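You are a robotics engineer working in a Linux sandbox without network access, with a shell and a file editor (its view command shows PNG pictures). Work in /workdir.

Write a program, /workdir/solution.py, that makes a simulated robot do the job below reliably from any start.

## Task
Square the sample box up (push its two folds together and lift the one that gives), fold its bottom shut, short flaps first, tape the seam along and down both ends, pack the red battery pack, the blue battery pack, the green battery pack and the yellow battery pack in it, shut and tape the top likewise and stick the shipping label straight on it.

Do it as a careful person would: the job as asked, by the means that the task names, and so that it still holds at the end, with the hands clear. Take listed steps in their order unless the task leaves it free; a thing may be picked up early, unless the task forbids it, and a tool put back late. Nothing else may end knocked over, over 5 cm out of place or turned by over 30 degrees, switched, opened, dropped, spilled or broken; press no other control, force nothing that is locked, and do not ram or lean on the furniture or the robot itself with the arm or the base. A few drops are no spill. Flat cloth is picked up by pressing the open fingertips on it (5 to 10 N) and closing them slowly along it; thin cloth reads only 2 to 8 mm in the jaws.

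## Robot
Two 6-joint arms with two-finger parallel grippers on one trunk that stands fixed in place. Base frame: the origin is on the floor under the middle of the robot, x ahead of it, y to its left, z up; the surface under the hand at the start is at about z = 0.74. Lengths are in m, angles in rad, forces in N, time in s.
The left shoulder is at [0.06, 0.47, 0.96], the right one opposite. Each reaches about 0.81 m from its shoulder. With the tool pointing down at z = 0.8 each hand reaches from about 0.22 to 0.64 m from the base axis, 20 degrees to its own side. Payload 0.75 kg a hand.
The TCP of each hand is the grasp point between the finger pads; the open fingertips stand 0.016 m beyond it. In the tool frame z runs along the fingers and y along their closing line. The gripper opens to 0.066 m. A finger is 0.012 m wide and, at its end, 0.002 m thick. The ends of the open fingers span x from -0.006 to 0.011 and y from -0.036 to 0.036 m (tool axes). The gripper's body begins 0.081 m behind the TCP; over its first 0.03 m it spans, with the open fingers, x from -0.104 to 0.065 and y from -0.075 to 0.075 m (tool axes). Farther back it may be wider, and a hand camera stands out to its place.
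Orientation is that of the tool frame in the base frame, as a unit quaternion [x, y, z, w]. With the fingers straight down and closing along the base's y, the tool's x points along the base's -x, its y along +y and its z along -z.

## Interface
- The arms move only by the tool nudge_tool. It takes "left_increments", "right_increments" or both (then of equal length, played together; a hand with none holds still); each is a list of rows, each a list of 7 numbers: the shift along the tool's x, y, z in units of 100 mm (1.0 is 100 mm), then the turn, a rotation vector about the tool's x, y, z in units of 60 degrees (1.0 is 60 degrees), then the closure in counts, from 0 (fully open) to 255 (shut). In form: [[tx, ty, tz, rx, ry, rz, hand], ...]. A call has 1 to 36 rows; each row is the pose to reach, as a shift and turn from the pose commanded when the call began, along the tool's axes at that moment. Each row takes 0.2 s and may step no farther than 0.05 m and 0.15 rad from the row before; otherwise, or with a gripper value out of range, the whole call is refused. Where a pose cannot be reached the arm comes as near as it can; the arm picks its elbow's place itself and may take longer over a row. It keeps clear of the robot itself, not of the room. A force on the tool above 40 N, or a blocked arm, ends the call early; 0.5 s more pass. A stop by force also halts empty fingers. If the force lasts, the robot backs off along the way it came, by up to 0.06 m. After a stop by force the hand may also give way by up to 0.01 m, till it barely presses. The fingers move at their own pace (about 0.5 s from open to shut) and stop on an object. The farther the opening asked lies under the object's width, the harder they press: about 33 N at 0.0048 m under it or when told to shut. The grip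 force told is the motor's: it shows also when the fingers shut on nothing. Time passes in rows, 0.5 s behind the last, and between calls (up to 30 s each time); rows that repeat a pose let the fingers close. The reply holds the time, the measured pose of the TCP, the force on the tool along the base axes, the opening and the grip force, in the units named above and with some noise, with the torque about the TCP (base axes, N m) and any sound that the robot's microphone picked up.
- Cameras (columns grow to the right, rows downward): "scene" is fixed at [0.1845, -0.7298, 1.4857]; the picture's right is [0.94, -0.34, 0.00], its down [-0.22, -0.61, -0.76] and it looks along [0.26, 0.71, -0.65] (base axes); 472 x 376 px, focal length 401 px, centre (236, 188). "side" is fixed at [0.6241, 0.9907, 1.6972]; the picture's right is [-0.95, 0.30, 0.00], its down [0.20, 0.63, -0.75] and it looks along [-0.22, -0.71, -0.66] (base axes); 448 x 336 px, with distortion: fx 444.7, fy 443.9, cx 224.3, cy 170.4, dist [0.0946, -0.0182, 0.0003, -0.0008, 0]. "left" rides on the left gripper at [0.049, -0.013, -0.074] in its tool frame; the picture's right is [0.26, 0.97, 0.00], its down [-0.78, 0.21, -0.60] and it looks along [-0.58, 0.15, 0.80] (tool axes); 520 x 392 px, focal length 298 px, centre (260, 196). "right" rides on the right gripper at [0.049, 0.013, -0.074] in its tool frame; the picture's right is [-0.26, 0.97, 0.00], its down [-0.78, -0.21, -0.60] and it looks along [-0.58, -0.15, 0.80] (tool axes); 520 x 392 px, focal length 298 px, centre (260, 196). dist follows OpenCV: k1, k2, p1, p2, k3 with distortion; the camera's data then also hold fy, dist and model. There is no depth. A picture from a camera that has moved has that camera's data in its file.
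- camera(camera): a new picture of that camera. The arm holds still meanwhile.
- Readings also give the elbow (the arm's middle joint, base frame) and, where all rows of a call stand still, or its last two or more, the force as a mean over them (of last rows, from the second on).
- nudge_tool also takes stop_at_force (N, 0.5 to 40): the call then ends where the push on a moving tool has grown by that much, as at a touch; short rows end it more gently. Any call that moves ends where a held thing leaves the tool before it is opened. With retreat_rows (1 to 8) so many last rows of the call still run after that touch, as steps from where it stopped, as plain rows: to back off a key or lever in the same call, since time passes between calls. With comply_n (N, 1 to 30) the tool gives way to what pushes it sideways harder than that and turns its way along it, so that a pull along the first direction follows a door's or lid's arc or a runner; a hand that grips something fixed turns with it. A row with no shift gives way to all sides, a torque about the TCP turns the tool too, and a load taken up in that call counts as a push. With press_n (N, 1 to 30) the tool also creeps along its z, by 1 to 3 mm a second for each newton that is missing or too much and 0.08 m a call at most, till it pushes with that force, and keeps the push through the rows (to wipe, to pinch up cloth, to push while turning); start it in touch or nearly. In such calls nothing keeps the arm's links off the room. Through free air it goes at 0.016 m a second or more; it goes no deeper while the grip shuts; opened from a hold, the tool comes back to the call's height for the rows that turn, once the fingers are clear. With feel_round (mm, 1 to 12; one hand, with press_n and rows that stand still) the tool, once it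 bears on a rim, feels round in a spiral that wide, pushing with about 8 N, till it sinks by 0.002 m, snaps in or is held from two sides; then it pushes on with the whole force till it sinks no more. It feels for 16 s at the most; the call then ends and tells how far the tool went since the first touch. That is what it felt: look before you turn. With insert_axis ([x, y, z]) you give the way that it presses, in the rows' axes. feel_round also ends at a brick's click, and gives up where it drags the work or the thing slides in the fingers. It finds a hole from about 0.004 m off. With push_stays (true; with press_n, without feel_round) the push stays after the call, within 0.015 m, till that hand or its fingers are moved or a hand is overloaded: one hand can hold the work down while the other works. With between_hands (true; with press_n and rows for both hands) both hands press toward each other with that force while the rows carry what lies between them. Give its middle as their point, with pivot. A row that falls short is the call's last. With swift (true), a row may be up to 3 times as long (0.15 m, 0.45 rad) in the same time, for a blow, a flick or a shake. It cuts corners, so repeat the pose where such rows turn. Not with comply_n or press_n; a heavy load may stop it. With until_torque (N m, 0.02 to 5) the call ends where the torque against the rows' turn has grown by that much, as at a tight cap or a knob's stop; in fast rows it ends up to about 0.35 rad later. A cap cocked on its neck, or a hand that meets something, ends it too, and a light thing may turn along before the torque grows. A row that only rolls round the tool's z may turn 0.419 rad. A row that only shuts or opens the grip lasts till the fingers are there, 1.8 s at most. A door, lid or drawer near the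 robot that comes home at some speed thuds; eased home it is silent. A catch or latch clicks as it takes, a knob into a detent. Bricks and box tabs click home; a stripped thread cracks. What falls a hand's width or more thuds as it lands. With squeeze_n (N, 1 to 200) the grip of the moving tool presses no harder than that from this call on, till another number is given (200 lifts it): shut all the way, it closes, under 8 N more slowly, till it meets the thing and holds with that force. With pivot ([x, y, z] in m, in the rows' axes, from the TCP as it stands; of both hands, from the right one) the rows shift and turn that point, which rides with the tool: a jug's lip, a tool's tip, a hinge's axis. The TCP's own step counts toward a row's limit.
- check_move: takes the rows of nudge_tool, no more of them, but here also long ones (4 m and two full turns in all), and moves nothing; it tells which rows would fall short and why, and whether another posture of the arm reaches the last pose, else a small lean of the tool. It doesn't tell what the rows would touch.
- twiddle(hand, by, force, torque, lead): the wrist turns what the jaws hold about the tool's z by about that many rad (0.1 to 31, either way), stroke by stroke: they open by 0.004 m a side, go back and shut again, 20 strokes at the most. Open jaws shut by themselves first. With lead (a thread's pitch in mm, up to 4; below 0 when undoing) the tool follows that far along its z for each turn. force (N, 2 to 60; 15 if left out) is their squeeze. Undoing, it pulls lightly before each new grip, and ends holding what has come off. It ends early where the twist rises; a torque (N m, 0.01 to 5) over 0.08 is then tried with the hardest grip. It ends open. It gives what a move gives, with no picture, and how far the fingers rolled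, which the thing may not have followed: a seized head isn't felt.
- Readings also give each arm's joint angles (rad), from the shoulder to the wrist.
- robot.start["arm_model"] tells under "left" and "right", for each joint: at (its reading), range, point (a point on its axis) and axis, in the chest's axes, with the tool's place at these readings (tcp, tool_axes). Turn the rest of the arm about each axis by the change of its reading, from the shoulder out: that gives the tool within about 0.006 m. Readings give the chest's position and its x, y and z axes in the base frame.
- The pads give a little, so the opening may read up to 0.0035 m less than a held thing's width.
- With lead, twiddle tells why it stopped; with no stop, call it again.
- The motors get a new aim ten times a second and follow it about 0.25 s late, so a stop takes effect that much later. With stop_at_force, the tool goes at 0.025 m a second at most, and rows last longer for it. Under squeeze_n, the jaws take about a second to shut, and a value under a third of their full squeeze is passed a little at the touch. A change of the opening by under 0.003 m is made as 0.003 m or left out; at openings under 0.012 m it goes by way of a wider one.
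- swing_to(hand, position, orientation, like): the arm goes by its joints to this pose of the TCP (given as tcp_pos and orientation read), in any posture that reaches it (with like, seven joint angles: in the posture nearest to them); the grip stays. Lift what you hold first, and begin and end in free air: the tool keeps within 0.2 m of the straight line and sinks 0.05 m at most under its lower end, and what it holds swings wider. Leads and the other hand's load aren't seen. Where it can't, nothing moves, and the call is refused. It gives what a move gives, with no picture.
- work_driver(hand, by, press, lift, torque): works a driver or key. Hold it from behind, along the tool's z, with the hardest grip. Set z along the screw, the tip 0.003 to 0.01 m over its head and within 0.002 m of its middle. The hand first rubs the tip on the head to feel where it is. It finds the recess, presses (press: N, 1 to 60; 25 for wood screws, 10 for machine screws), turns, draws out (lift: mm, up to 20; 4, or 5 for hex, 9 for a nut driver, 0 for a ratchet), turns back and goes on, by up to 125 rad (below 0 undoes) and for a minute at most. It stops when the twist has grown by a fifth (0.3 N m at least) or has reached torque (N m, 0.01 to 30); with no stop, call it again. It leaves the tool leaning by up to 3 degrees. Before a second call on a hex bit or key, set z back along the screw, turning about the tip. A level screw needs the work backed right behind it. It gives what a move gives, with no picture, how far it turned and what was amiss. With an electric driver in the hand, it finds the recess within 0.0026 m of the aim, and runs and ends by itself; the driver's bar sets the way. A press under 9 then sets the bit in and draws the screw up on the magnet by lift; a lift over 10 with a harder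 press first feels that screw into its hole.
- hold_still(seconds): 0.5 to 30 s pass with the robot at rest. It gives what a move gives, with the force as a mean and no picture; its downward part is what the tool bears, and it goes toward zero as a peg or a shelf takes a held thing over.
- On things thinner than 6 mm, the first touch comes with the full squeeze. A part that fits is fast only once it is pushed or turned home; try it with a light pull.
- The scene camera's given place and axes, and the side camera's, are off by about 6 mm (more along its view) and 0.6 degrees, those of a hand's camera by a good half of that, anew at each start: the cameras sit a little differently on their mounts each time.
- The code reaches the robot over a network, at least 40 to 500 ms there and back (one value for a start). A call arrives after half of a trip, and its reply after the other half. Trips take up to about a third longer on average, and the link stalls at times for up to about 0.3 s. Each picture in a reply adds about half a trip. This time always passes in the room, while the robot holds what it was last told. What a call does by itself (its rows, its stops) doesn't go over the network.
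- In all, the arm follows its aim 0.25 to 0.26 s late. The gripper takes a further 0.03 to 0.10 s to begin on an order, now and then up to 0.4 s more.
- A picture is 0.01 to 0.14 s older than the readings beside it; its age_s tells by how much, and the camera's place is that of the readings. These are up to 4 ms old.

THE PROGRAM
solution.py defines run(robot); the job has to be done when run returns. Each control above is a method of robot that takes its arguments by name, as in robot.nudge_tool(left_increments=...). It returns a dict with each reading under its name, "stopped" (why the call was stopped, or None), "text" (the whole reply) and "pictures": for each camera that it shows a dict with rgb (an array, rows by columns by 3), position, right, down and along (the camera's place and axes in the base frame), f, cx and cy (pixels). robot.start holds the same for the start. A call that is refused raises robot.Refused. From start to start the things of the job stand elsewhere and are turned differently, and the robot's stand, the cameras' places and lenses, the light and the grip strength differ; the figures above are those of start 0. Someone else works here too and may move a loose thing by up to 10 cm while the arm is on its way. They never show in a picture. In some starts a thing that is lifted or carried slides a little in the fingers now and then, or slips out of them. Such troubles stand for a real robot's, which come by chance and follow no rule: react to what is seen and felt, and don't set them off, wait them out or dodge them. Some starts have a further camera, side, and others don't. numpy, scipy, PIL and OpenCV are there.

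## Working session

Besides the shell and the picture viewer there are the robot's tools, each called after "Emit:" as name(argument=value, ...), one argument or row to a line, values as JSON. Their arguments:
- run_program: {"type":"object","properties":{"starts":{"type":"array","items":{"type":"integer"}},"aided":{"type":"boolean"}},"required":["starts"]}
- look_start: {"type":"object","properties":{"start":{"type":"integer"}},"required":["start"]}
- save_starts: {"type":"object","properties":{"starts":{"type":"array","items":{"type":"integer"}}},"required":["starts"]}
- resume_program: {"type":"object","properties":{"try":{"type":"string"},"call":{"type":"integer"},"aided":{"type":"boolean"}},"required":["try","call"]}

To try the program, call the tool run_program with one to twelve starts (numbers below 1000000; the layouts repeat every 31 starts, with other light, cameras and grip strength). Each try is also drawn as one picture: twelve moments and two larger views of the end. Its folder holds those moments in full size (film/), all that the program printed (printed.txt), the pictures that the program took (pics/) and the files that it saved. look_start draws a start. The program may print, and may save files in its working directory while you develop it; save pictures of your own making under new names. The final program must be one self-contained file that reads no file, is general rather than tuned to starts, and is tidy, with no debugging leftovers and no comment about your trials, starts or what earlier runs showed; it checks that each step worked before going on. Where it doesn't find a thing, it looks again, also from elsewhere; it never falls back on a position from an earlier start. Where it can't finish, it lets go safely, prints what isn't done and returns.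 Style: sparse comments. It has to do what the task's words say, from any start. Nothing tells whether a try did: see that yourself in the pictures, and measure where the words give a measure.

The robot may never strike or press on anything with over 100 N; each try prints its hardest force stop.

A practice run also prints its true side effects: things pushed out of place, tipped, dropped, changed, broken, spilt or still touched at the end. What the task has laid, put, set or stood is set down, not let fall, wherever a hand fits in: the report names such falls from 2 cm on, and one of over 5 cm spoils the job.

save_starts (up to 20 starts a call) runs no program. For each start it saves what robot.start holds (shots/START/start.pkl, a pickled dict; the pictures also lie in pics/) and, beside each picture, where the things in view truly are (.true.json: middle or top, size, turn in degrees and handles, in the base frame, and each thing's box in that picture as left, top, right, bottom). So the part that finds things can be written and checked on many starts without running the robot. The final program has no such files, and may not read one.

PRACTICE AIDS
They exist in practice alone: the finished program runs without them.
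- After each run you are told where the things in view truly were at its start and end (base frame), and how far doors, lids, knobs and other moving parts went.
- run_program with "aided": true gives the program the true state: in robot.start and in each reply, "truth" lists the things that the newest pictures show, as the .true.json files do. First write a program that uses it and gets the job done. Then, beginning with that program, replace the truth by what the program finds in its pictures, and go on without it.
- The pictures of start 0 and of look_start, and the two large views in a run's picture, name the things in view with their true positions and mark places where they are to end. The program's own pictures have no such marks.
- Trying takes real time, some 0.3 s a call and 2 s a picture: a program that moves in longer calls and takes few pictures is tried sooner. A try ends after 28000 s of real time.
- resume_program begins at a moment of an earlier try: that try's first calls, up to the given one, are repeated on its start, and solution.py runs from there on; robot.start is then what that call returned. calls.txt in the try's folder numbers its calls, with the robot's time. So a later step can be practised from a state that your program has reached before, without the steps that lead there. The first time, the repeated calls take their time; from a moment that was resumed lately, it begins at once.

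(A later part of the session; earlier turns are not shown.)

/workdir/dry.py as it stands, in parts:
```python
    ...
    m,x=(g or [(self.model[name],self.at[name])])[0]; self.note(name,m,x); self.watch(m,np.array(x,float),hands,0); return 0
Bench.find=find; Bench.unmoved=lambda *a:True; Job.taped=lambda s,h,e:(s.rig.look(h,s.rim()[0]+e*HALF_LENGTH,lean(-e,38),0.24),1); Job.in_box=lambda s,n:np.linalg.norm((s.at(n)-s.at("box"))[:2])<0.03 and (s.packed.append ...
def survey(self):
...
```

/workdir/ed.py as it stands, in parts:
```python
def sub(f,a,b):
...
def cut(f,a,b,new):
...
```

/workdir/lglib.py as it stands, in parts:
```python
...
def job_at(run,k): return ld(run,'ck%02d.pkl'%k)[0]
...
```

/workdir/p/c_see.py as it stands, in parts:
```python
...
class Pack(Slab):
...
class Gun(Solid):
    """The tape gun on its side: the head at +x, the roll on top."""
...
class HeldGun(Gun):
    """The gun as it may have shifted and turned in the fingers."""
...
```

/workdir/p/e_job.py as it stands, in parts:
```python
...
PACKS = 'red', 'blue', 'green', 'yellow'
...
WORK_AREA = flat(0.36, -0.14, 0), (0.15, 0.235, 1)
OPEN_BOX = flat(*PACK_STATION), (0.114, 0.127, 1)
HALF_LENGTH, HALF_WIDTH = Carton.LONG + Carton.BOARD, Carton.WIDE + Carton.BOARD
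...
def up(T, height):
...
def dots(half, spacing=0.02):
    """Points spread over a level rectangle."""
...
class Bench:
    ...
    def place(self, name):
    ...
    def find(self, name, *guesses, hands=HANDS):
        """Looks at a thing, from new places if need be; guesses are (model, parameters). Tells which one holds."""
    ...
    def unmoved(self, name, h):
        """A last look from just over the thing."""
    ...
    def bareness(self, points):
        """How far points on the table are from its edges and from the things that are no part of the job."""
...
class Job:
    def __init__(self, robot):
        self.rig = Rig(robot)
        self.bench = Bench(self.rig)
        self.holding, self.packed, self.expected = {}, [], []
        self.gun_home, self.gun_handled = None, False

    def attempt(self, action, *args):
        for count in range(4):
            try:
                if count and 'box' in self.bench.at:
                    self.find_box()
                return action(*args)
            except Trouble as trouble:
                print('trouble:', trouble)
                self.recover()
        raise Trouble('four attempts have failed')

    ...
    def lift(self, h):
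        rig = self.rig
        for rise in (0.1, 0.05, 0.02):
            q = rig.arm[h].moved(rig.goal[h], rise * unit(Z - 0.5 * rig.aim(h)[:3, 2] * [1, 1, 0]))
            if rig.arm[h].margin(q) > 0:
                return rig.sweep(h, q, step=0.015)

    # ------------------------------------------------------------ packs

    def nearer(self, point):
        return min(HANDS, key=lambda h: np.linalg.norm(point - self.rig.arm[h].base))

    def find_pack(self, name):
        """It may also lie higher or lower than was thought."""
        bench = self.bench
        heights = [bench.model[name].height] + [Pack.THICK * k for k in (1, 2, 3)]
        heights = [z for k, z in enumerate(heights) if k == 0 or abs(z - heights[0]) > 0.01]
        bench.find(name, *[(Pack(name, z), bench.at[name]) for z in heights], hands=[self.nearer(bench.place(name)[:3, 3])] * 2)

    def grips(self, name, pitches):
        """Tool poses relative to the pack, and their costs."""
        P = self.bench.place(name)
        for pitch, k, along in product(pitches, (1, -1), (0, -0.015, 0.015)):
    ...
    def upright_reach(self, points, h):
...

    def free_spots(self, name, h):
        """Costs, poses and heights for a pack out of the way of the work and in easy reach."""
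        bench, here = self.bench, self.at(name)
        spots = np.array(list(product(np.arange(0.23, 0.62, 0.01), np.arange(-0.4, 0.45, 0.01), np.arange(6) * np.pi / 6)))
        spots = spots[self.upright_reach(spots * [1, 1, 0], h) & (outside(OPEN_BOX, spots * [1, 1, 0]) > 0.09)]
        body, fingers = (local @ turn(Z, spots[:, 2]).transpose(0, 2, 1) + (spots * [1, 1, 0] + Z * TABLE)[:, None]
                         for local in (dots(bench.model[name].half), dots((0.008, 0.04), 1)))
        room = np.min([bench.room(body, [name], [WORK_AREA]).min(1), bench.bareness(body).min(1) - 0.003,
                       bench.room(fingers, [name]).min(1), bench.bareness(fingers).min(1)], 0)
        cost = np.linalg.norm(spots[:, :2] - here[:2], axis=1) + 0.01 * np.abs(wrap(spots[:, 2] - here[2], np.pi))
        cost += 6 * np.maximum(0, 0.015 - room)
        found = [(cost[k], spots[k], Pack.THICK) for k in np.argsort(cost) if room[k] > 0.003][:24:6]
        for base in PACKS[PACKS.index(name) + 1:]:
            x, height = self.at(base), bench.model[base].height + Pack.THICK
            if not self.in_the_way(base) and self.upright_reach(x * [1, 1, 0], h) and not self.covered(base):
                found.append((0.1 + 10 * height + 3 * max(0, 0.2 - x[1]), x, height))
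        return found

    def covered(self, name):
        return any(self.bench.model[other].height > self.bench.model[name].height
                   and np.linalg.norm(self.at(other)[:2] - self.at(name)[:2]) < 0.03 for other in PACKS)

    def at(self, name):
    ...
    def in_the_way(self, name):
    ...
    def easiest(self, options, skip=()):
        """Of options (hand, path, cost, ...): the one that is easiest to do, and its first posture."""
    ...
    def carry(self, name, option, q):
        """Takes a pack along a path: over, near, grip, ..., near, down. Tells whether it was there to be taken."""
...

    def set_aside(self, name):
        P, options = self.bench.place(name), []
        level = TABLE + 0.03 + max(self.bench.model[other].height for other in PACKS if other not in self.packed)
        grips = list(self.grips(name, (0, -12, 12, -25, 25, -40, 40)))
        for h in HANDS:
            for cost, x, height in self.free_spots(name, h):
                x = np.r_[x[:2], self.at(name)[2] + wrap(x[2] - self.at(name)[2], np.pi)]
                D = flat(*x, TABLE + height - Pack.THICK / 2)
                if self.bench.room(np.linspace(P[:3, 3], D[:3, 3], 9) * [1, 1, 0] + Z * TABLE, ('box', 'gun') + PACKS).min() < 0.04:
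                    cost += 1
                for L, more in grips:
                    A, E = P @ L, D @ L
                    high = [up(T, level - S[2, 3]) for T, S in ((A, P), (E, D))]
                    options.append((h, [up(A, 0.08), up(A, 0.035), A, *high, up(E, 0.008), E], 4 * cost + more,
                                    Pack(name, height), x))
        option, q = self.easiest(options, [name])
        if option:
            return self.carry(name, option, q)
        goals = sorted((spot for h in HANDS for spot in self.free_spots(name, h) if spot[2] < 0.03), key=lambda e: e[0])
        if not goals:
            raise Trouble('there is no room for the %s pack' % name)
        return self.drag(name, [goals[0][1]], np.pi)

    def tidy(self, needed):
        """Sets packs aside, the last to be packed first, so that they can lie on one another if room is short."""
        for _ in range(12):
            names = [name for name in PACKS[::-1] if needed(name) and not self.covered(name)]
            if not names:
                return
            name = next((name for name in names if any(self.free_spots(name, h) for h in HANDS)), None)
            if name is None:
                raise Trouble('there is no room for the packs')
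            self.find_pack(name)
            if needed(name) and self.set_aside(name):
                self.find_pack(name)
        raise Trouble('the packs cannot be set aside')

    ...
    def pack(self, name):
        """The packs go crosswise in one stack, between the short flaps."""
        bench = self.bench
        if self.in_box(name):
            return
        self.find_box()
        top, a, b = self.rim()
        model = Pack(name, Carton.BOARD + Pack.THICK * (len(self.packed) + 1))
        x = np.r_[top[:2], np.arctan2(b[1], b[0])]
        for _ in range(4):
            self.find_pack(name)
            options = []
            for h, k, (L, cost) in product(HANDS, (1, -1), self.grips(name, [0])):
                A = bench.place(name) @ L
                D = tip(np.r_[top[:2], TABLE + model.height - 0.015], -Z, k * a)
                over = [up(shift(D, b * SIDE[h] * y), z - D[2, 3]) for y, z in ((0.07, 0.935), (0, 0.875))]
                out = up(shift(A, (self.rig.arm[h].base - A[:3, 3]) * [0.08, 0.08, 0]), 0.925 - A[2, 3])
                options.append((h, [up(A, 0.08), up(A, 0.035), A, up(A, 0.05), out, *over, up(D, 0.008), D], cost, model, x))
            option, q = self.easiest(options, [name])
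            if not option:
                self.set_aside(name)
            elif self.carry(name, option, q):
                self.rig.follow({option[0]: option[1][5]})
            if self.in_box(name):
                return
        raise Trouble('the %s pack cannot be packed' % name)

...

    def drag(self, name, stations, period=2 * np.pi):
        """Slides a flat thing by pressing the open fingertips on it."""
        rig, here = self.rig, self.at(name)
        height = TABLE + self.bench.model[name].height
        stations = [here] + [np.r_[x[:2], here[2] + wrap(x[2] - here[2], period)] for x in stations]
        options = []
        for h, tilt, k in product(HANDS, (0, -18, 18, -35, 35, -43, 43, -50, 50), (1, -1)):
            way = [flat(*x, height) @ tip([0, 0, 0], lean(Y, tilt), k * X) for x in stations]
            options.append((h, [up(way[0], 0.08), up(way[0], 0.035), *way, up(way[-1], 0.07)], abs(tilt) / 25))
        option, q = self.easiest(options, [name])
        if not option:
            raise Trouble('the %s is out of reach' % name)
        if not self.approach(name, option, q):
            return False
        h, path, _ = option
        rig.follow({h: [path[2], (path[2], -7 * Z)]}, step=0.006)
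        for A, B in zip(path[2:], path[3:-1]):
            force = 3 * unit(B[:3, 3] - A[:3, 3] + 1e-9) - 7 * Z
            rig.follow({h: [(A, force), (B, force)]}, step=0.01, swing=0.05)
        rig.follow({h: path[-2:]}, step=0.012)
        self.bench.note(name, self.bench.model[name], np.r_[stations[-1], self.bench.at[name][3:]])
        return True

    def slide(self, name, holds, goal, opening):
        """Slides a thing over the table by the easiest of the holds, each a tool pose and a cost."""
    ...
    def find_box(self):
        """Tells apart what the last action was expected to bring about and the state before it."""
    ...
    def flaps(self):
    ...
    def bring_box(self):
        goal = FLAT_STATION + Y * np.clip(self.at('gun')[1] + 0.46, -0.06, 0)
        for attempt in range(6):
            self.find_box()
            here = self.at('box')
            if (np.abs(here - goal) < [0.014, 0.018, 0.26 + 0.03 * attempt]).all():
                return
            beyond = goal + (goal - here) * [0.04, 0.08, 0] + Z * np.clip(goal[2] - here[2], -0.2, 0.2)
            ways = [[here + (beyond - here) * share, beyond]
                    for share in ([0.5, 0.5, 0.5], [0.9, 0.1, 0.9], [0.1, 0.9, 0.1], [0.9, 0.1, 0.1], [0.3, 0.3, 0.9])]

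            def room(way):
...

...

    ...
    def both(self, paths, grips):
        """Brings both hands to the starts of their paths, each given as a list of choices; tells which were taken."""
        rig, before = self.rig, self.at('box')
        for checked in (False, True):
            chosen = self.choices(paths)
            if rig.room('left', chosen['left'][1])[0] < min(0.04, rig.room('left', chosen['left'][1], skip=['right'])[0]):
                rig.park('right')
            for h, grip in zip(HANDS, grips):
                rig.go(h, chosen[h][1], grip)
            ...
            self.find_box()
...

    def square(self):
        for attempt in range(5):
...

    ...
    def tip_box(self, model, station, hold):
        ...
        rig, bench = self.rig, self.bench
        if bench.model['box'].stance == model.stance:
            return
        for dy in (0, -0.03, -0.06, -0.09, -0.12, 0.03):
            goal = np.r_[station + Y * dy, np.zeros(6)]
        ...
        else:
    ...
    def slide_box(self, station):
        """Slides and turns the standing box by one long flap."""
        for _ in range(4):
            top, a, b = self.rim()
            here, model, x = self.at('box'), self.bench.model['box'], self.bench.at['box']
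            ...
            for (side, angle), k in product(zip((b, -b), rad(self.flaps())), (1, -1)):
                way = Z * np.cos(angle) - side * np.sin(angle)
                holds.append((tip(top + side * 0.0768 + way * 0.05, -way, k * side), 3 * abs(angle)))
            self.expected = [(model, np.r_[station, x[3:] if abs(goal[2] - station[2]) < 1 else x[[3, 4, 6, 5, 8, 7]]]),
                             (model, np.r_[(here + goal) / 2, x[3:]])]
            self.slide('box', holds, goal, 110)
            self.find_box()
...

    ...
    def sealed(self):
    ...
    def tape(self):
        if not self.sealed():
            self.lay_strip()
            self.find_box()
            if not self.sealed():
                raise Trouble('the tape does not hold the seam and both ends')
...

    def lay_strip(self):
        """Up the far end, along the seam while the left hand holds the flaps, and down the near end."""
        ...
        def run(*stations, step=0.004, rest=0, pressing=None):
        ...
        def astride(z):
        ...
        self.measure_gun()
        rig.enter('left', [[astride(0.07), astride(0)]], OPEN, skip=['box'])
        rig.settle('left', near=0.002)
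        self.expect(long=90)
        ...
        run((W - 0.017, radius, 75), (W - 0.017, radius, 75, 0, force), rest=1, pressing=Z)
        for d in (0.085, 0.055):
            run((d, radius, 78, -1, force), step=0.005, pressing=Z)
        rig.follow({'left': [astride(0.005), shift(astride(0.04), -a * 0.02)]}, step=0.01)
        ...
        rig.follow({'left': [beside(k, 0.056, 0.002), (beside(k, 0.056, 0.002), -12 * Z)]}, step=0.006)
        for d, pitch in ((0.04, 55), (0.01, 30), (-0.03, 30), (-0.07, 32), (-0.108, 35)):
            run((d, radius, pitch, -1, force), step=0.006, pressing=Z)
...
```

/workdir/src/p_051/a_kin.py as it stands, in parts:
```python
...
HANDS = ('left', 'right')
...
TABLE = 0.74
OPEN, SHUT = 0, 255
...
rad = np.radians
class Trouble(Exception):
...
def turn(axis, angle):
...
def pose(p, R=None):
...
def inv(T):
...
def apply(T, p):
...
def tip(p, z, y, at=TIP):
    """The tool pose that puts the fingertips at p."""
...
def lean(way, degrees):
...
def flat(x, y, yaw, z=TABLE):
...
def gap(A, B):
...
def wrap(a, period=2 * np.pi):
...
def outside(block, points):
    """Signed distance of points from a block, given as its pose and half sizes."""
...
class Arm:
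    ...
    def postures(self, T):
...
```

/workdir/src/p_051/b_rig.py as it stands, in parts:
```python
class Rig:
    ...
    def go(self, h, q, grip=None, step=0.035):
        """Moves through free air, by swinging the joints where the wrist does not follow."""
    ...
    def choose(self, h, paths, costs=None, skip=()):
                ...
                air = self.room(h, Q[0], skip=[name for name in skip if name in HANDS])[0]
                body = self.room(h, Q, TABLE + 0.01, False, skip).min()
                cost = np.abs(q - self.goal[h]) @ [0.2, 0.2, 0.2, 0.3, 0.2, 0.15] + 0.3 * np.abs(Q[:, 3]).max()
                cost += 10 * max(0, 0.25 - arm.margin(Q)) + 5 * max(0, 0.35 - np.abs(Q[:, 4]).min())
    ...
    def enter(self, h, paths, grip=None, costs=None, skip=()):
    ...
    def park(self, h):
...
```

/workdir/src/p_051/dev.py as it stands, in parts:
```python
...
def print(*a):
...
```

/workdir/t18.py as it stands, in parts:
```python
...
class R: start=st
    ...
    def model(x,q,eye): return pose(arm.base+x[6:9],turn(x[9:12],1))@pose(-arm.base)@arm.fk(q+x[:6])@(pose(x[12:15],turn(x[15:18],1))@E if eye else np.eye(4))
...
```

```bash
cd /workdir && cat > e.py <<'E'
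exec(open('lglib.py').read())
job=job_at('051_start7',9); rig=job.rig; arm=rig.arm['right']; W=HALF_LENGTH+0.012
def scan(cx,cy,tilt,h):
    gun=inv(tip(HeldGun.PINCH,lean(X,tilt),-Y)); top=np.array([cx,cy,TABLE+h]); a,b=X,Y
    def roll(d,z,pitch):
        R=turn(b,rad(pitch))@np.column_stack([a,Z,-b]); return pose(top+a*d+Z*z-R@Gun.ROLLER,R)@inv(gun)
    print('station',cx,cy,'tilt',tilt,h,'q5/q4')
    for d in (0.108,0.085,0.055,0.03,0,-0.03,-0.06,-0.09,-0.11,-W):
        print('%6.3f'%d,''.join(' %3.0f/%4.0f'%(q[4]*100,q[3]*100) for p in range(20,81,5) for q in [[q for q in arm.postures(roll(d,0.012,p)) if q[4]>0][0]]))
print('      ',''.join('%9d'%p for p in range(20,81,5)))
scan(0.365,-0.015,44,0.095); scan(0.362,-0.04,44,0.168)
E
python3 e.py
```

```text
              20       25       30       35       40       45       50       55       60       65       70       75       80
station 0.365 -0.015 tilt 44 0.095 q5/q4
 0.108   70/-251  56/-249  41/-246  26/-241  12/-228   1/ -86  12/  41  26/  54  39/  59  53/  62  66/  64  79/  66  92/  68
 0.085   73/-243  59/-240  45/-236  30/-229  17/-214   5/-142  10/  14  22/  44  36/  54  49/  59  61/  63  74/  66  86/  68
 0.055   78/-233  64/-229  50/-224  36/-216  23/-200  11/-155   9/ -38  19/  24  31/  45  44/  55  56/  61  68/  65  80/  68
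 0.030   82/-224  68/-220  55/-215  41/-206  28/-191  17/-156  11/ -76  17/   1  28/  34  40/  49  52/  57  64/  63  75/  68
 0.000   86/-214  74/-210  61/-204  48/-195  35/-181  24/-155  17/-103  17/ -31  25/  15  36/  39  47/  52  58/  60  70/  66
-0.030   91/-204  79/-200  67/-194  54/-186  43/-173  32/-152  23/-116  20/ -60  24/  -7  33/  25  43/  44  54/  56  64/  64
-0.060   96/-195  84/-190  73/-185  61/-177  50/-166  39/-149  30/-122  25/ -80  25/ -31  31/   8  39/  33  49/  50  59/  60
-0.090  100/-186  90/-182  79/-176  68/-169  58/-159  47/-145  38/-124  31/ -93  28/ -53  31/ -12  37/  20  45/  41  55/  55
-0.110  103/-180  94/-176  83/-171  73/-164  63/-155  53/-143  43/-125  36/ -99  31/ -64  32/ -25  36/   9  43/  33  52/  51
-0.126  106/-176  96/-172  87/-167  77/-160  67/-152  57/-141  47/-125  40/-102  34/ -71  33/ -35  36/  -0  42/  27  50/  46
station 0.362 -0.04 tilt 44 0.168 q5/q4
 0.108   53/-236  38/-226  25/-208  13/-161  11/ -58  21/   5  33/  28  46/  40  59/  47  72/  52  85/  56  97/  60 111/  63
 0.085   57/-227  43/-216  30/-197  19/-159  15/ -85  20/ -17  31/  16  43/  32  56/  42  68/  49  80/  55  93/  59 105/  63
 0.055   63/-215  50/-204  37/-186  27/-157  21/-105  22/ -45  30/  -3  41/  20  52/  35  64/  44  76/  51  87/  57  99/  62
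 0.030   69/-206  56/-195  44/-179  34/-154  27/-115  26/ -64  30/ -20  39/   8  50/  27  61/  39  72/  48  83/  55  94/  60
 0.000   76/-196  64/-185  52/-171  42/-150  35/-121  31/ -81  33/ -41  39/  -8  48/  15  58/  31  68/  43  78/  51  89/  58
-0.030   83/-186  72/-177  61/-164  51/-147  43/-123  38/ -93  37/ -58  40/ -25  47/   2  55/  21  65/  36  74/  47  84/  55
-0.060   90/-178  80/-169  70/-158  61/-143  52/-125  46/-100  43/ -71  44/ -41  47/ -13  54/  10  62/  27  71/  41  80/  51
-0.090   97/-170  88/-162  78/-152  70/-140  62/-125  55/-105  50/ -81  48/ -55  50/ -27  54/  -3  60/  17  68/  33  76/  46
-0.110  101/-165  93/-158  84/-149  75/-138  68/-124  61/-107  55/ -87  52/ -62  52/ -37  54/ -12  59/  10  66/  27  74/  41
-0.126  105/-162  97/-155  88/-147  80/-137  72/-124  65/-109  59/ -90  55/ -68  54/ -43  55/ -19  59/   3  65/  22  72/  38
```

```bash
cd /workdir && cat > e.py <<'E'
from ed import *
sub('e_job.py','''        for d in (0.085, 0.055):
            run((d, radius, 78, -1, force), step=0.005, pressing=Z)''','''        for d in (0.085, 0.055):
            run((d, radius, 75, -1, force), step=0.005, pressing=Z)''')
sub('e_job.py',"((0.04, 55), (0.01, 30), (-0.03, 30), (-0.07, 32), (-0.108, 35))","((0.02, 70), (-0.02, 63), (-0.055, 55), (-0.085, 45), (-0.108, 35))")
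cut('e_job.py',"    def free_spots(self, name, h):","    def covered(",'''    def table_spots(self, name, h, aside=True):
        """Costs, poses and heights for a pack in easy reach and, if it is to lie aside, out of the way of the work."""
        bench, here = self.bench, self.at(name)
        spots = np.array(list(product(np.arange(0.23, 0.62, 0.01), np.arange(-0.4, 0.45, 0.01), np.arange(6) * np.pi / 6)))
        middles = spots * [1, 1, 0] + Z * TABLE
        good = self.upright_reach(middles, h) & (np.linalg.norm(spots[:, :2] - here[:2], axis=1) > 0.02)
        good &= bench.room(middles, ('box', 'gun') + PACKS) > 0.07
        good &= (outside(OPEN_BOX, middles) > 0.09) | (not aside)
        spots, middles = spots[good], middles[good]
        spots[:, 2] = here[2] + wrap(spots[:, 2] - here[2], np.pi)
        body, fingers = (local @ turn(Z, spots[:, 2]).transpose(0, 2, 1) + middles[:, None]
                         for local in (dots(bench.model[name].half), dots((0.008, 0.04), 1)))
        room = np.min([bench.room(body, [name], [WORK_AREA] * aside).min(1), bench.bareness(body).min(1) - 0.003,
                       bench.room(fingers, [name]).min(1), bench.bareness(fingers).min(1)], 0)
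        cost = np.linalg.norm((spots - here) * [1, 1, 0.03], axis=1) + 6 * np.maximum(0, 0.015 - room)
        return [(cost[k], spots[k], Pack.THICK) for k in np.argsort(cost) if room[k] > 0.003]

    def free_spots(self, name, h):
        """A few places out of the way, on the table or on a pack that is to be packed later."""
        found = self.table_spots(name, h)[:24:6]
        for base in PACKS[PACKS.index(name) + 1:]:
            x, height = self.at(base), self.bench.model[base].height + Pack.THICK
            x = np.r_[x[:2], self.at(name)[2] + wrap(x[2] - self.at(name)[2], np.pi)]
            if not self.in_the_way(base) and self.upright_reach(x * [1, 1, 0], h) and not self.covered(base):
                found.append((0.1 + 10 * height + 3 * max(0, 0.2 - x[1]), x, height))
        return found

''')
cut('e_job.py',"    def set_aside(self, name):","    def tidy(",'''    def carries(self, name, goals):
        """Options for carrying a pack to the goals, low over the other packs, or over the label if that is near."""
        P, grips = self.bench.place(name), list(self.grips(name, (0, -12, 12, -25, 25, -40, 40)))
        low = TABLE + 0.03 + max(self.bench.model[other].height for other in PACKS if other not in self.packed)
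        for h, cost, x, height in goals:
            D = flat(*x, TABLE + height - Pack.THICK / 2)
            way = np.linspace(P[:3, 3], D[:3, 3], 15) * [1, 1, 0] + Z * TABLE
            level = low if self.bench.room(way, ('box', 'gun') + PACKS).min() > 0.07 else TABLE + 0.11
            for L, more in grips:
                A, E = P @ L, D @ L
                high = [up(T, level - S[2, 3]) for T, S in ((A, P), (E, D))]
                yield h, [up(A, 0.08), up(A, 0.035), A, *high, up(E, 0.008), E], 4 * cost + more, Pack(name, height), x

    def set_aside(self, name):
        """Where no hand can do it at once, the pack is carried or dragged to a place from which one can."""
        goals = [(h, *spot) for h in HANDS for spot in self.free_spots(name, h)]
        if not goals:
            raise Trouble('there is no room for the %s pack' % name)
        relays = self.table_spots(name, min(goals, key=lambda goal: goal[1])[0], not self.in_the_way(name))
        for choices in (goals, [(h, *spot) for h in HANDS for spot in relays[:48:12]]):
            option, q = self.easiest(list(self.carries(name, choices)), [name])
            if option:
                return self.carry(name, option, q)

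        def effort(spot):
            way = np.vstack([apply(flat(*x), dots(self.bench.model[name].half)) for x in np.linspace(self.at(name), spot[1], 9)])
            return spot[0] + 30 * max(0, 0.003 - self.bench.room(way, [name]).min())

        if not relays:
            raise Trouble('there is no room for the %s pack' % name)
        return self.drag(name, [min(relays[:600:3], key=effort)[1]])

''')
sub('e_job.py',"    def drag(self, name, stations, period=2 * np.pi):","    def drag(self, name, stations):")
sub('e_job.py',"        stations = [here] + [np.r_[x[:2], here[2] + wrap(x[2] - here[2], period)] for x in stations]\n        options = []\n","        options = []\n")
sub('e_job.py',"lean(Y, tilt), k * X) for x in stations]","lean(Y, tilt), k * X) for x in (here, *stations)]")
sub('b_rig.py',"                body = self.room(h, Q, TABLE + 0.01, False, skip).min()\n","                body = min(self.room(h, Q, TABLE + 0.01, False, skip).min(),\n                           self.room(h, Q, 0, True, {*self.blocks} - {'label'} | {*skip, *HANDS}).min())\n")
sub('e_job.py',"            if (np.abs(here - goal) < [0.014, 0.018, 0.26 + 0.03 * attempt]).all():","            near_end = here[0] - 0.19 * np.cos(here[2])\n            if (np.abs(here - goal) < [0.014, 0.018, 0.26 + 0.03 * attempt]).all() and near_end > 0.338 - 0.003 * attempt:")
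cut('e_job.py',"        rig, before = self.rig, self.at('box')\n        for checked","    def square(self):",'''        rig = self.rig
        for checked in (False, True):
            chosen = self.choices(paths)
            if rig.room('left', chosen['left'][1])[0] < min(0.04, rig.room('left', chosen['left'][1], skip=['right'])[0]):
                rig.park('right')
            for h, grip in zip(HANDS, grips):
                rig.go(h, chosen[h][1], grip)
            if checked or self.confirm_box(HANDS):
                return {h: chosen[h][0] for h in HANDS}

    def confirm_box(self, hands):
        """Checks that the box is still there; tells whether the hands could see that without moving."""
        if any(self.bench.unmoved('box', h) for h in hands):
            return True
        before = self.at('box')
        self.bench.find('box', hands=hands)
        if (np.abs(self.at('box') - before) > [0.005, 0.005, 0.04]).any():
            raise Trouble('the box has been moved')
        return False

''')
sub('e_job.py',"        rig.enter('left', [[astride(0.07), astride(0)]], OPEN, skip=['box'])\n","""        for checked in (False, True):
            rig.enter('left', [[astride(0.07), astride(0)]], OPEN, skip=['box'])
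            if checked or self.confirm_box(['left']):
                break
""")
sub('e_job.py',"""                    self.find_box()
                return action(*args)""","""                    self.find_box()
                    if self.berth is not None and self.flaps()[:2].max() < 62:
                        self.slide_box(self.berth)
                return action(*args)""")
sub('e_job.py',"        self.gun_home, self.gun_handled = None, False\n","        self.berth, self.gun_home, self.gun_handled = None, None, False\n")
sub('e_job.py','''by one long flap."""
''','''by one long flap."""
        self.berth = station
''')
sub('e_job.py',"""        if bench.model['box'].stance == model.stance:
            return
""","""        self.berth = None
        if bench.model['box'].stance == model.stance:
            return
""")
sub('e_job.py',"""                way = Z * np.cos(angle) - side * np.sin(angle)
                holds.append((tip(top + side * 0.0768 + way * 0.05, -way, k * side), 3 * abs(angle)))""","""                T = tip(top + side * 0.0768 - lean(side, np.degrees(angle)) * 0.05, lean(side, np.degrees(angle) * 0.8), k * side)
                holds.append((T, 3 * abs(angle)))""")
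sub('e_job.py',"self.slide('box', holds, goal, 110)","self.slide('box', holds, goal, 110 if self.flaps()[:2].max() < 25 else 160)")
sub('e_job.py',"""        if not self.sealed():
            self.lay_strip()""","""        if not self.sealed():
            if (gap(flat(*self.at('box')), flat(*self.berth)) > [0.022, 0.09]).any() and self.flaps()[:2].max() < 62:
                self.slide_box(self.berth)
            self.lay_strip()""")
E
python3 e.py && sed -i 's/Job.measure_gun=lambda s:None/Job.measure_gun=lambda s:None; Job.sealed=lambda s:s.flaps()[0]>62 and [s.taped(h,-k*s.rim()[1]) for h,k in SIDE.items()]/; s/{.carry.:0.0504,.take_gun.:0.022,.tape.:0.022,.return_gun.:0.022}.get(where\[-1\].split(.:.)\[0\],0.0504 if any(w.startswith(.carry.) for w in where) else 0) if (h==.right. or .tape. not in where\[-1\]) else 0/0.0504 if any(w.startswith("carry") for w in where) else 0.022 if h=="right" and any(w.startswith("lay_strip") for w in where) else 0/' dry.py && grep -n "0.0504" dry.py | cut -c1-250 && sh dryall.sh "0 1 3 5 6 7" "9 10 11 12 2 4 8"
```

```text
12:        self.width[h]=max(0.066*(1-self.grip[h]/255),0.0504 if any(w.startswith("carry") for w in where) else 0.022 if h=="right" and any(w.startswith("lay_strip") for w in where) else 0)
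#### layout 0 # 1 # 3
23 stick the label on 2s [('stick_label:1036', 'l', 'other arm -0.001')]  # 5
23 stick the label on 1s [('stick_label:1036', 'l', 'other arm 0.003')]  # 6 # 7
12 set the box upright 1s [('set_upright:644', 'l', 'red -0.003')]  # 9
12 set the box upright 1s [('set_upright:644', 'l', 'red -0.005')]  # 10
12 set the box upright 1s [('set_upright:644', 'l', 'red -0.008'), ('set_upright:644', 'l', 'blue -0.002')] 
16 pack the blue battery pack 6s [] the blue is out of reach [('pack', 379), ('set_aside', 339), ('drag', 407)] # 11
23 stick the label on 1s [('stick_label:1036', 'l', 'other arm 0.003')]  # 12 # 2 # 4 # 8
23 stick the label on 1s [('stick_label:1036', 'l', 'other arm 0.003')] 
```

```bash
cd /workdir; ls; wc -l p/*.py; cat mk.sh; cat p/dev.py
```

```text
__pycache__
an.py
ba.py
ba2.py
ba3.py
ba4.py
cal_0.pkl
cal_8.pkl
crop.py
dry.py
dryall.sh
e.py
ed.py
fr.py
fv.py
last.sh
lay.py
lg.py
lglib.py
mk.sh
off.py
p
pics
runs
shots
solution.py
src
start0
t0.py
t1.py
t10.py
t11.py
t12.py
t13.py
t14.py
t15.py
t16.py
t17.py
t18.py
t19.py
t2.py
t20.py
t21.py
t22.py
t23.py
t24.py
t25.py
t26.py
t27.py
t28.py
t29.py
t3.py
t30.py
t31.py
t32.py
t33.py
t34.py
t4.py
t5.py
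t6.py
t7.py
t8.py
t9.py
tab.py
tools.py
v
x8.py
x_station.py
   232 p/a_kin.py
   252 p/b_rig.py
   393 p/c_see.py
   126 p/d_cal.py
    35 p/dense.py
   162 p/dev.py
  1061 p/e_job.py
    32 p/x1.py
  2293 total
#!/bin/sh
# usage: mk.sh "python statement that sets CFG"
cd /workdir/p; cat [a-h]_*.py dev.py > ../solution.py; echo "$1" >> ../solution.py; python3 -m py_compile ../solution.py


# ================= dev harness
import glob, pickle, time, traceback, copy, io, sys
np.set_printoptions(suppress=True, linewidth=200, precision=4)
LOG = []; FINDS = []; CFG = dict(resume=None, stop=99, fix=True, snaps=True, strict=True)
import builtins
OUT=[]
def print(*a):
    s=' '.join(map(str,a)); OUT.append(s)
class Spy:
    def __init__(self, robot):
        self.r = robot; self.start = robot.start; self.Refused = robot.Refused; self.n = 0; self.truth = []; self.rig=None; self.gauge=np.eye(4)
    def __getattr__(self, name):
        if name.startswith('__'): raise AttributeError(name)
        def call(**k):
            r = getattr(self.r, name)(**k); self.n += 1
            if name=='camera' and r.get('truth'): self.truth += [dict(t,n=self.n) for t in r['truth']]
            g=self.rig; f=sys._getframe(1); where=[]
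            while f and f.f_code.co_name not in ('main','attempt'): where.append('%s:%d'%(f.f_code.co_name,f.f_lineno)); f=f.f_back
            LOG.append(dict(n=self.n, call=name, args=k, where=where[::-1], reply={a:b for a,b in r.items() if a not in('text','pictures')}, **({} if g is None else dict(goal={h:g.goal[h].copy() for h in HANDS}, push=dict(g.push)))))
            if name!='camera':
                extra=[l for l in r['text'].split('\n') if 'out of reach' in l or not l.startswith(('time','left','right','chest','stops so far','heard: rip'))]
                if extra: print('   [%d]'%self.n, where[::-1][:2], ' | '.join(extra)[:200])
            return r
        return call
def true_state(T, name, model, x, gauge):
    """parameters from the truth, in the calibrated frame"""
    x=np.array(x,float); P=lambda p: apply(gauge,p); dy=plan(gauge)[2]
    if name!='box':
        tn={'gun':'red tape gun','label':'shipping label'}.get(name,'battery pack'); c=[t for t in T if t['name']==tn]
        if not c: return None
        n=max(t['n'] for t in c) if tn!='battery pack' else 0
        t=min([t for t in c if t['n']>=n],key=lambda t:np.linalg.norm(P(t['centre'])-model.place(x)[:3,3])); x[:2]=P(t['centre'])[:2]
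        yaw=rad(t['yaw']+(90 if name=='label' else 0))+dy; x[2]+=wrap(yaw-x[2],2*np.pi if name=='gun' else np.pi)
        x[3]=t['centre'][2]-TABLE-(0.029 if name=='gun' else model.height-model.half[2]); return x
    D={t['name'][11:]:t for t in T if t['name'].startswith('sample box')}
    def pts(x,flip):
        Bk=model.blocks(x); out={}
        for k,n in enumerate(np.array(['back','front','right','left'])[flip[0]]):
            W,half=Bk[3*k]; out['' if n=='front' else n+' wall']=('centre',W[:3,3],None)
            for j,(e,en) in enumerate(zip((1,-1),flip[1])): out['%s %s flap'%(n,en)]=('pivot',apply(W,[0,0,e*half[2]]),5+k if j==0 else None)
        return out
    best=None
    for flip in product(([0,1,2,3],[1,0,3,2],[1,0,2,3],[0,1,3,2]),(['bottom','top'],['top','bottom'])):
        ks=[k for k in pts(x,flip) if k in D]
        if len(ks)<3: return None
        def res(p):
            o=pts(np.r_[p,x[5:]],flip); return np.r_[np.concatenate([o[k][1]-P(D[k][o[k][0]]) for k in ks]),(p-x[:5])*[0,0,1e-3,0,1e-3]]
        r=least_squares(res,x[:5],max_nfev=8)
        if abs(r.x[2]-x[2])<0.8 and (best is None or r.cost<best[0].cost): best=r,flip,ks
    if best is None: return None
    r,flip,ks=best; x[:5]=r.x; o=pts(x,flip)
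    for k in range(5,9): x[k]=np.nan
    for k in ks:
        if o[k][2]: x[o[k][2]]=rad(D[k]['now'])
    if np.abs(r.fun).max()>0.004: print('      truth fits badly %.3f'%np.abs(r.fun).max())
    return x
def packv(views): return [(cv2.imencode('.png',v.rgb)[1],v.f,v.middle,v.place,np.packbits(v.free>0.5)) for v in views]
def fmt(x): return ' '.join('%.1f'%v for v in np.r_[x[:2]*1000,np.degrees(x[2]),x[3]*1000,np.degrees(x[4:])])
_find=Bench.find
def find(self,name,*guesses,hands=HANDS):
    spy=self.rig.robot; n0=spy.n; gs=guesses or [(self.model[name],self.at[name])]; seen=[]
    def watch(*a):
        v=Bench.watch(self,*a); seen.append(v); return v
    self.watch=watch; k=None
    try: k=_find(self,name,*guesses,hands=hands)
    finally:
        del self.watch
        T=[t for t in spy.truth if t['n']>n0]; model,x=(self.model[name],self.at[name]) if k is not None else gs[0]
        tx=true_state(T,name,model,x,spy.gauge) if T else None
        FINDS.append(dict(n=spy.n,name=name,guesses=gs,views=[packv(v) for v in seen],k=k,x=x,true=tx,T=T))
        sc=snap(seen[-1],model,x,model.spread,(2,))[1] if seen else 0
        print('  [%d] %s k=%s looks=%d share %.2f at %s'%(spy.n,name,k,len(seen),sc,fmt(x)), '' if tx is None else '| err '+fmt(x-tx))
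    if CFG['fix'] and tx is not None:
        tx=np.where(np.isnan(tx),x,tx); e=np.abs(x-tx)
        if name=='box' and tx[5]>1.4: e[7:]=0
        if e[:2].max()>0.005 or e[2]>0.04 or (e[4:]>0.15).any(): print('      FIXED'); self.note(name,model,tx)
    return k
Bench.find=find
_unmoved=Bench.unmoved
def unmoved(self,name,h):
    rig=self.rig; shoot=rig.shoot; got=[]
    rig.shoot=lambda h: got.append(shoot(h)) or got[-1]
    try: ok=_unmoved(self,name,h)
    finally: del rig.shoot
    m,b=self.model[name],self.at[name]; x,sh=snap([got[0][0]],m,b,m.spread*0.3,(12,8,5,3,3))
    FINDS.append(dict(n=rig.robot.n,name=name,guesses=[(m,b)],views=[packv([got[0][0]])],k='near',x=x,true=None))
    print('  [%d] near %s %s share %.2f moved %s'%(rig.robot.n,name,ok,sh,fmt((x-b)[:4])))
    return ok
Bench.unmoved=unmoved
_measure=Job.measure_gun
def measure_gun(self):
    rig=self.rig; shoot=rig.shoot; got=[]; H=self.gun; n0=rig.robot.n
    rig.shoot=lambda h: got.append(shoot(h)) or got[-1]
    try: _measure(self)
    finally: del rig.shoot
    D=inv(H)@self.gun; s='  [%d] in hand: roller %s turn %s'%(rig.robot.n,((apply(D,Gun.ROLLER)-Gun.ROLLER)*1000).round(1),np.degrees(rotvec(D[:3,:3])).round(1))
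    if rig.robot.truth:
        rig.robot.camera(camera='side' if 'side' in CFG['cams'] else 'scene')
        for t in [t for t in rig.robot.truth if t['n']>n0 and t['name']=='red tape gun'][-1:]:
            G=inv(rig.now('right')@self.gun)@rig.robot.gauge; s+=' true: centre %s handle %s'%(((apply(G,t['centre'])-[0,0,0.029])*1000).round(),((apply(G,t['handles'][0])-[-0.094,-0.0175,0.029])*1000).round())
    FINDS.append(dict(n=rig.robot.n,name='held',H=H,H2=self.gun,views=[packv([got[0][0]])],k='held')); print(s)
Job.measure_gun=measure_gun
_scan=Bench.scan
def scan(self):
    shots=_scan(self); self.rig.robot.shots=shots; return shots
Bench.scan=scan
_look=Rig.look
def look(self,h,*a,**k):
    v=_look(self,h,*a,**k); who=sys._getframe(1).f_code.co_name
    if who in('taped','in_box'): FINDS.append(dict(n=self.robot.n,name=who,views=[packv([v])],k=who,at=copy.deepcopy(sys._getframe(1).f_locals['self'].bench.at)))
    return v
Rig.look=look
def after_survey(job,spy):
    b=job.bench; P=[];Q=[]
    for name in PACKS+('gun','label'):
        tx=true_state(spy.truth,name,b.model[name],b.at[name],np.eye(4))
        if tx is not None and np.linalg.norm((tx-b.at[name])[:2])<0.02: P.append(tx[:2]); Q.append(b.at[name][:2])
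    if P:
        P=np.c_[P,np.full(len(P),TABLE)]; Q=np.c_[Q,np.full(len(Q),TABLE)]
        r=least_squares(lambda p:(apply(flat(*p,0),P)-Q).ravel(),np.zeros(3),loss='soft_l1',f_scale=0.001); spy.gauge=flat(*r.x,0); print('  gauge',((apply(spy.gauge,[.4,0,0])-[.4,0,0])*1000).round(1),'%.2f'%np.degrees(r.x[2]))
    V=[v for *_,v in spy.shots]
    for name in b.at:
        m=b.model[name]; tx=true_state(spy.truth,name,m,b.at[name],spy.gauge) if spy.truth else None
        print('  %s share %.2f at %s'%(name,snap(V,m,b.at[name],m.spread,(2,))[1],fmt(b.at[name][:4])),'' if tx is None else '| err '+fmt((b.at[name]-tx)[:4]))
    pickle.dump(([(h,q) for h,q,_ in spy.shots],packv(V),job.rig.lens,spy.truth,spy.gauge),open('survey.pkl','wb'))
def checkpoint(job,spy,k):
    job.rig.robot=None; last=job.rig.last; job.rig.last={a:b for a,b in last.items() if a!='pictures'}
    class P(pickle.Pickler):
        def persistent_id(self,o): return o.__name__ if isinstance(o,type) and globals().get(o.__name__) is o and o.__module__==Job.__module__ else None
    P(open('ck%02d.pkl'%k,'wb')).dump((job,spy.n,spy.gauge,CFG['cams'])); job.rig.robot=spy
    return P
class U(pickle.Unpickler):
    def persistent_load(self,name): return globals()[name]
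class PP(pickle.Pickler):
    def persistent_id(self,o): return o.__name__ if isinstance(o,type) and globals().get(o.__name__) is o and o.__module__==Job.__module__ else None
def main(robot):
    spy=Spy(robot); first=0
    if robot.start['time']>1:
        cks=[(f,U(open(f,'rb')).load()) for r in CFG['resume'] for f in glob.glob('/workdir/runs/%s*/ck*.pkl'%r)]
        f,ck=min(cks,key=lambda c:1e-4*abs(c[1][0].rig.last['time']-robot.start['time'])+sum(np.abs(np.array(c[1][0].rig.last[h+'_tcp_pos'])-robot.start[h+'_tcp_pos']).sum()*10+np.abs(np.array(c[1][0].rig.last[h+'_joint angles'])-robot.start[h+'_joint angles']).sum() for h in HANDS)); first=int(f[-6:-4])
        job,spy.n,spy.gauge,CFG['cams']=ck; job.rig.robot=spy; print('resumed',f,job.rig.last['time'],robot.start['time'])
        exec(CFG.get('do',''),globals(),locals())
    else: job=Job(spy); CFG['cams']=list(robot.start['pictures'])
    spy.rig=job.rig
    for k,(text,action,*args) in list(enumerate(job.steps()))[first:CFG['stop']]:
        print('== %d %s [%d] t=%.0f'%(k,text,spy.n,job.rig.last['time'])); checkpoint(job,spy,k)
        try: action(*args) if CFG['strict'] else job.attempt(action,*args)
        finally:
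            if CFG['snaps'] and k:
                c='side' if 'side' in CFG['cams'] else 'scene'; cv2.imwrite('s%02d.png'%k,spy.camera(camera=c)['pictures'][c]['rgb'][...,::-1])
        if k==0: after_survey(job,spy)
    checkpoint(job,spy,k+1)
    for h in HANDS: job.rig.park(h)
    print('DONE t=%.0f'%job.rig.last['time'])
def run(robot):
    try: main(robot)
    except BaseException as e: print('FAILED',repr(e),[(f.name,f.lineno) for f in traceback.extract_tb(e.__traceback__)[2:]])
    finally:
        PP(open('log.pkl','wb')).dump((LOG,FINDS)); open('out.txt','w').write('\n'.join(OUT)+'\n')
        builtins.print([s for s in OUT if s.startswith('==')][-1:],*[s[:200] for s in OUT if s.startswith(('trouble','FAILED','DONE'))][-4:],sep='\n')
```

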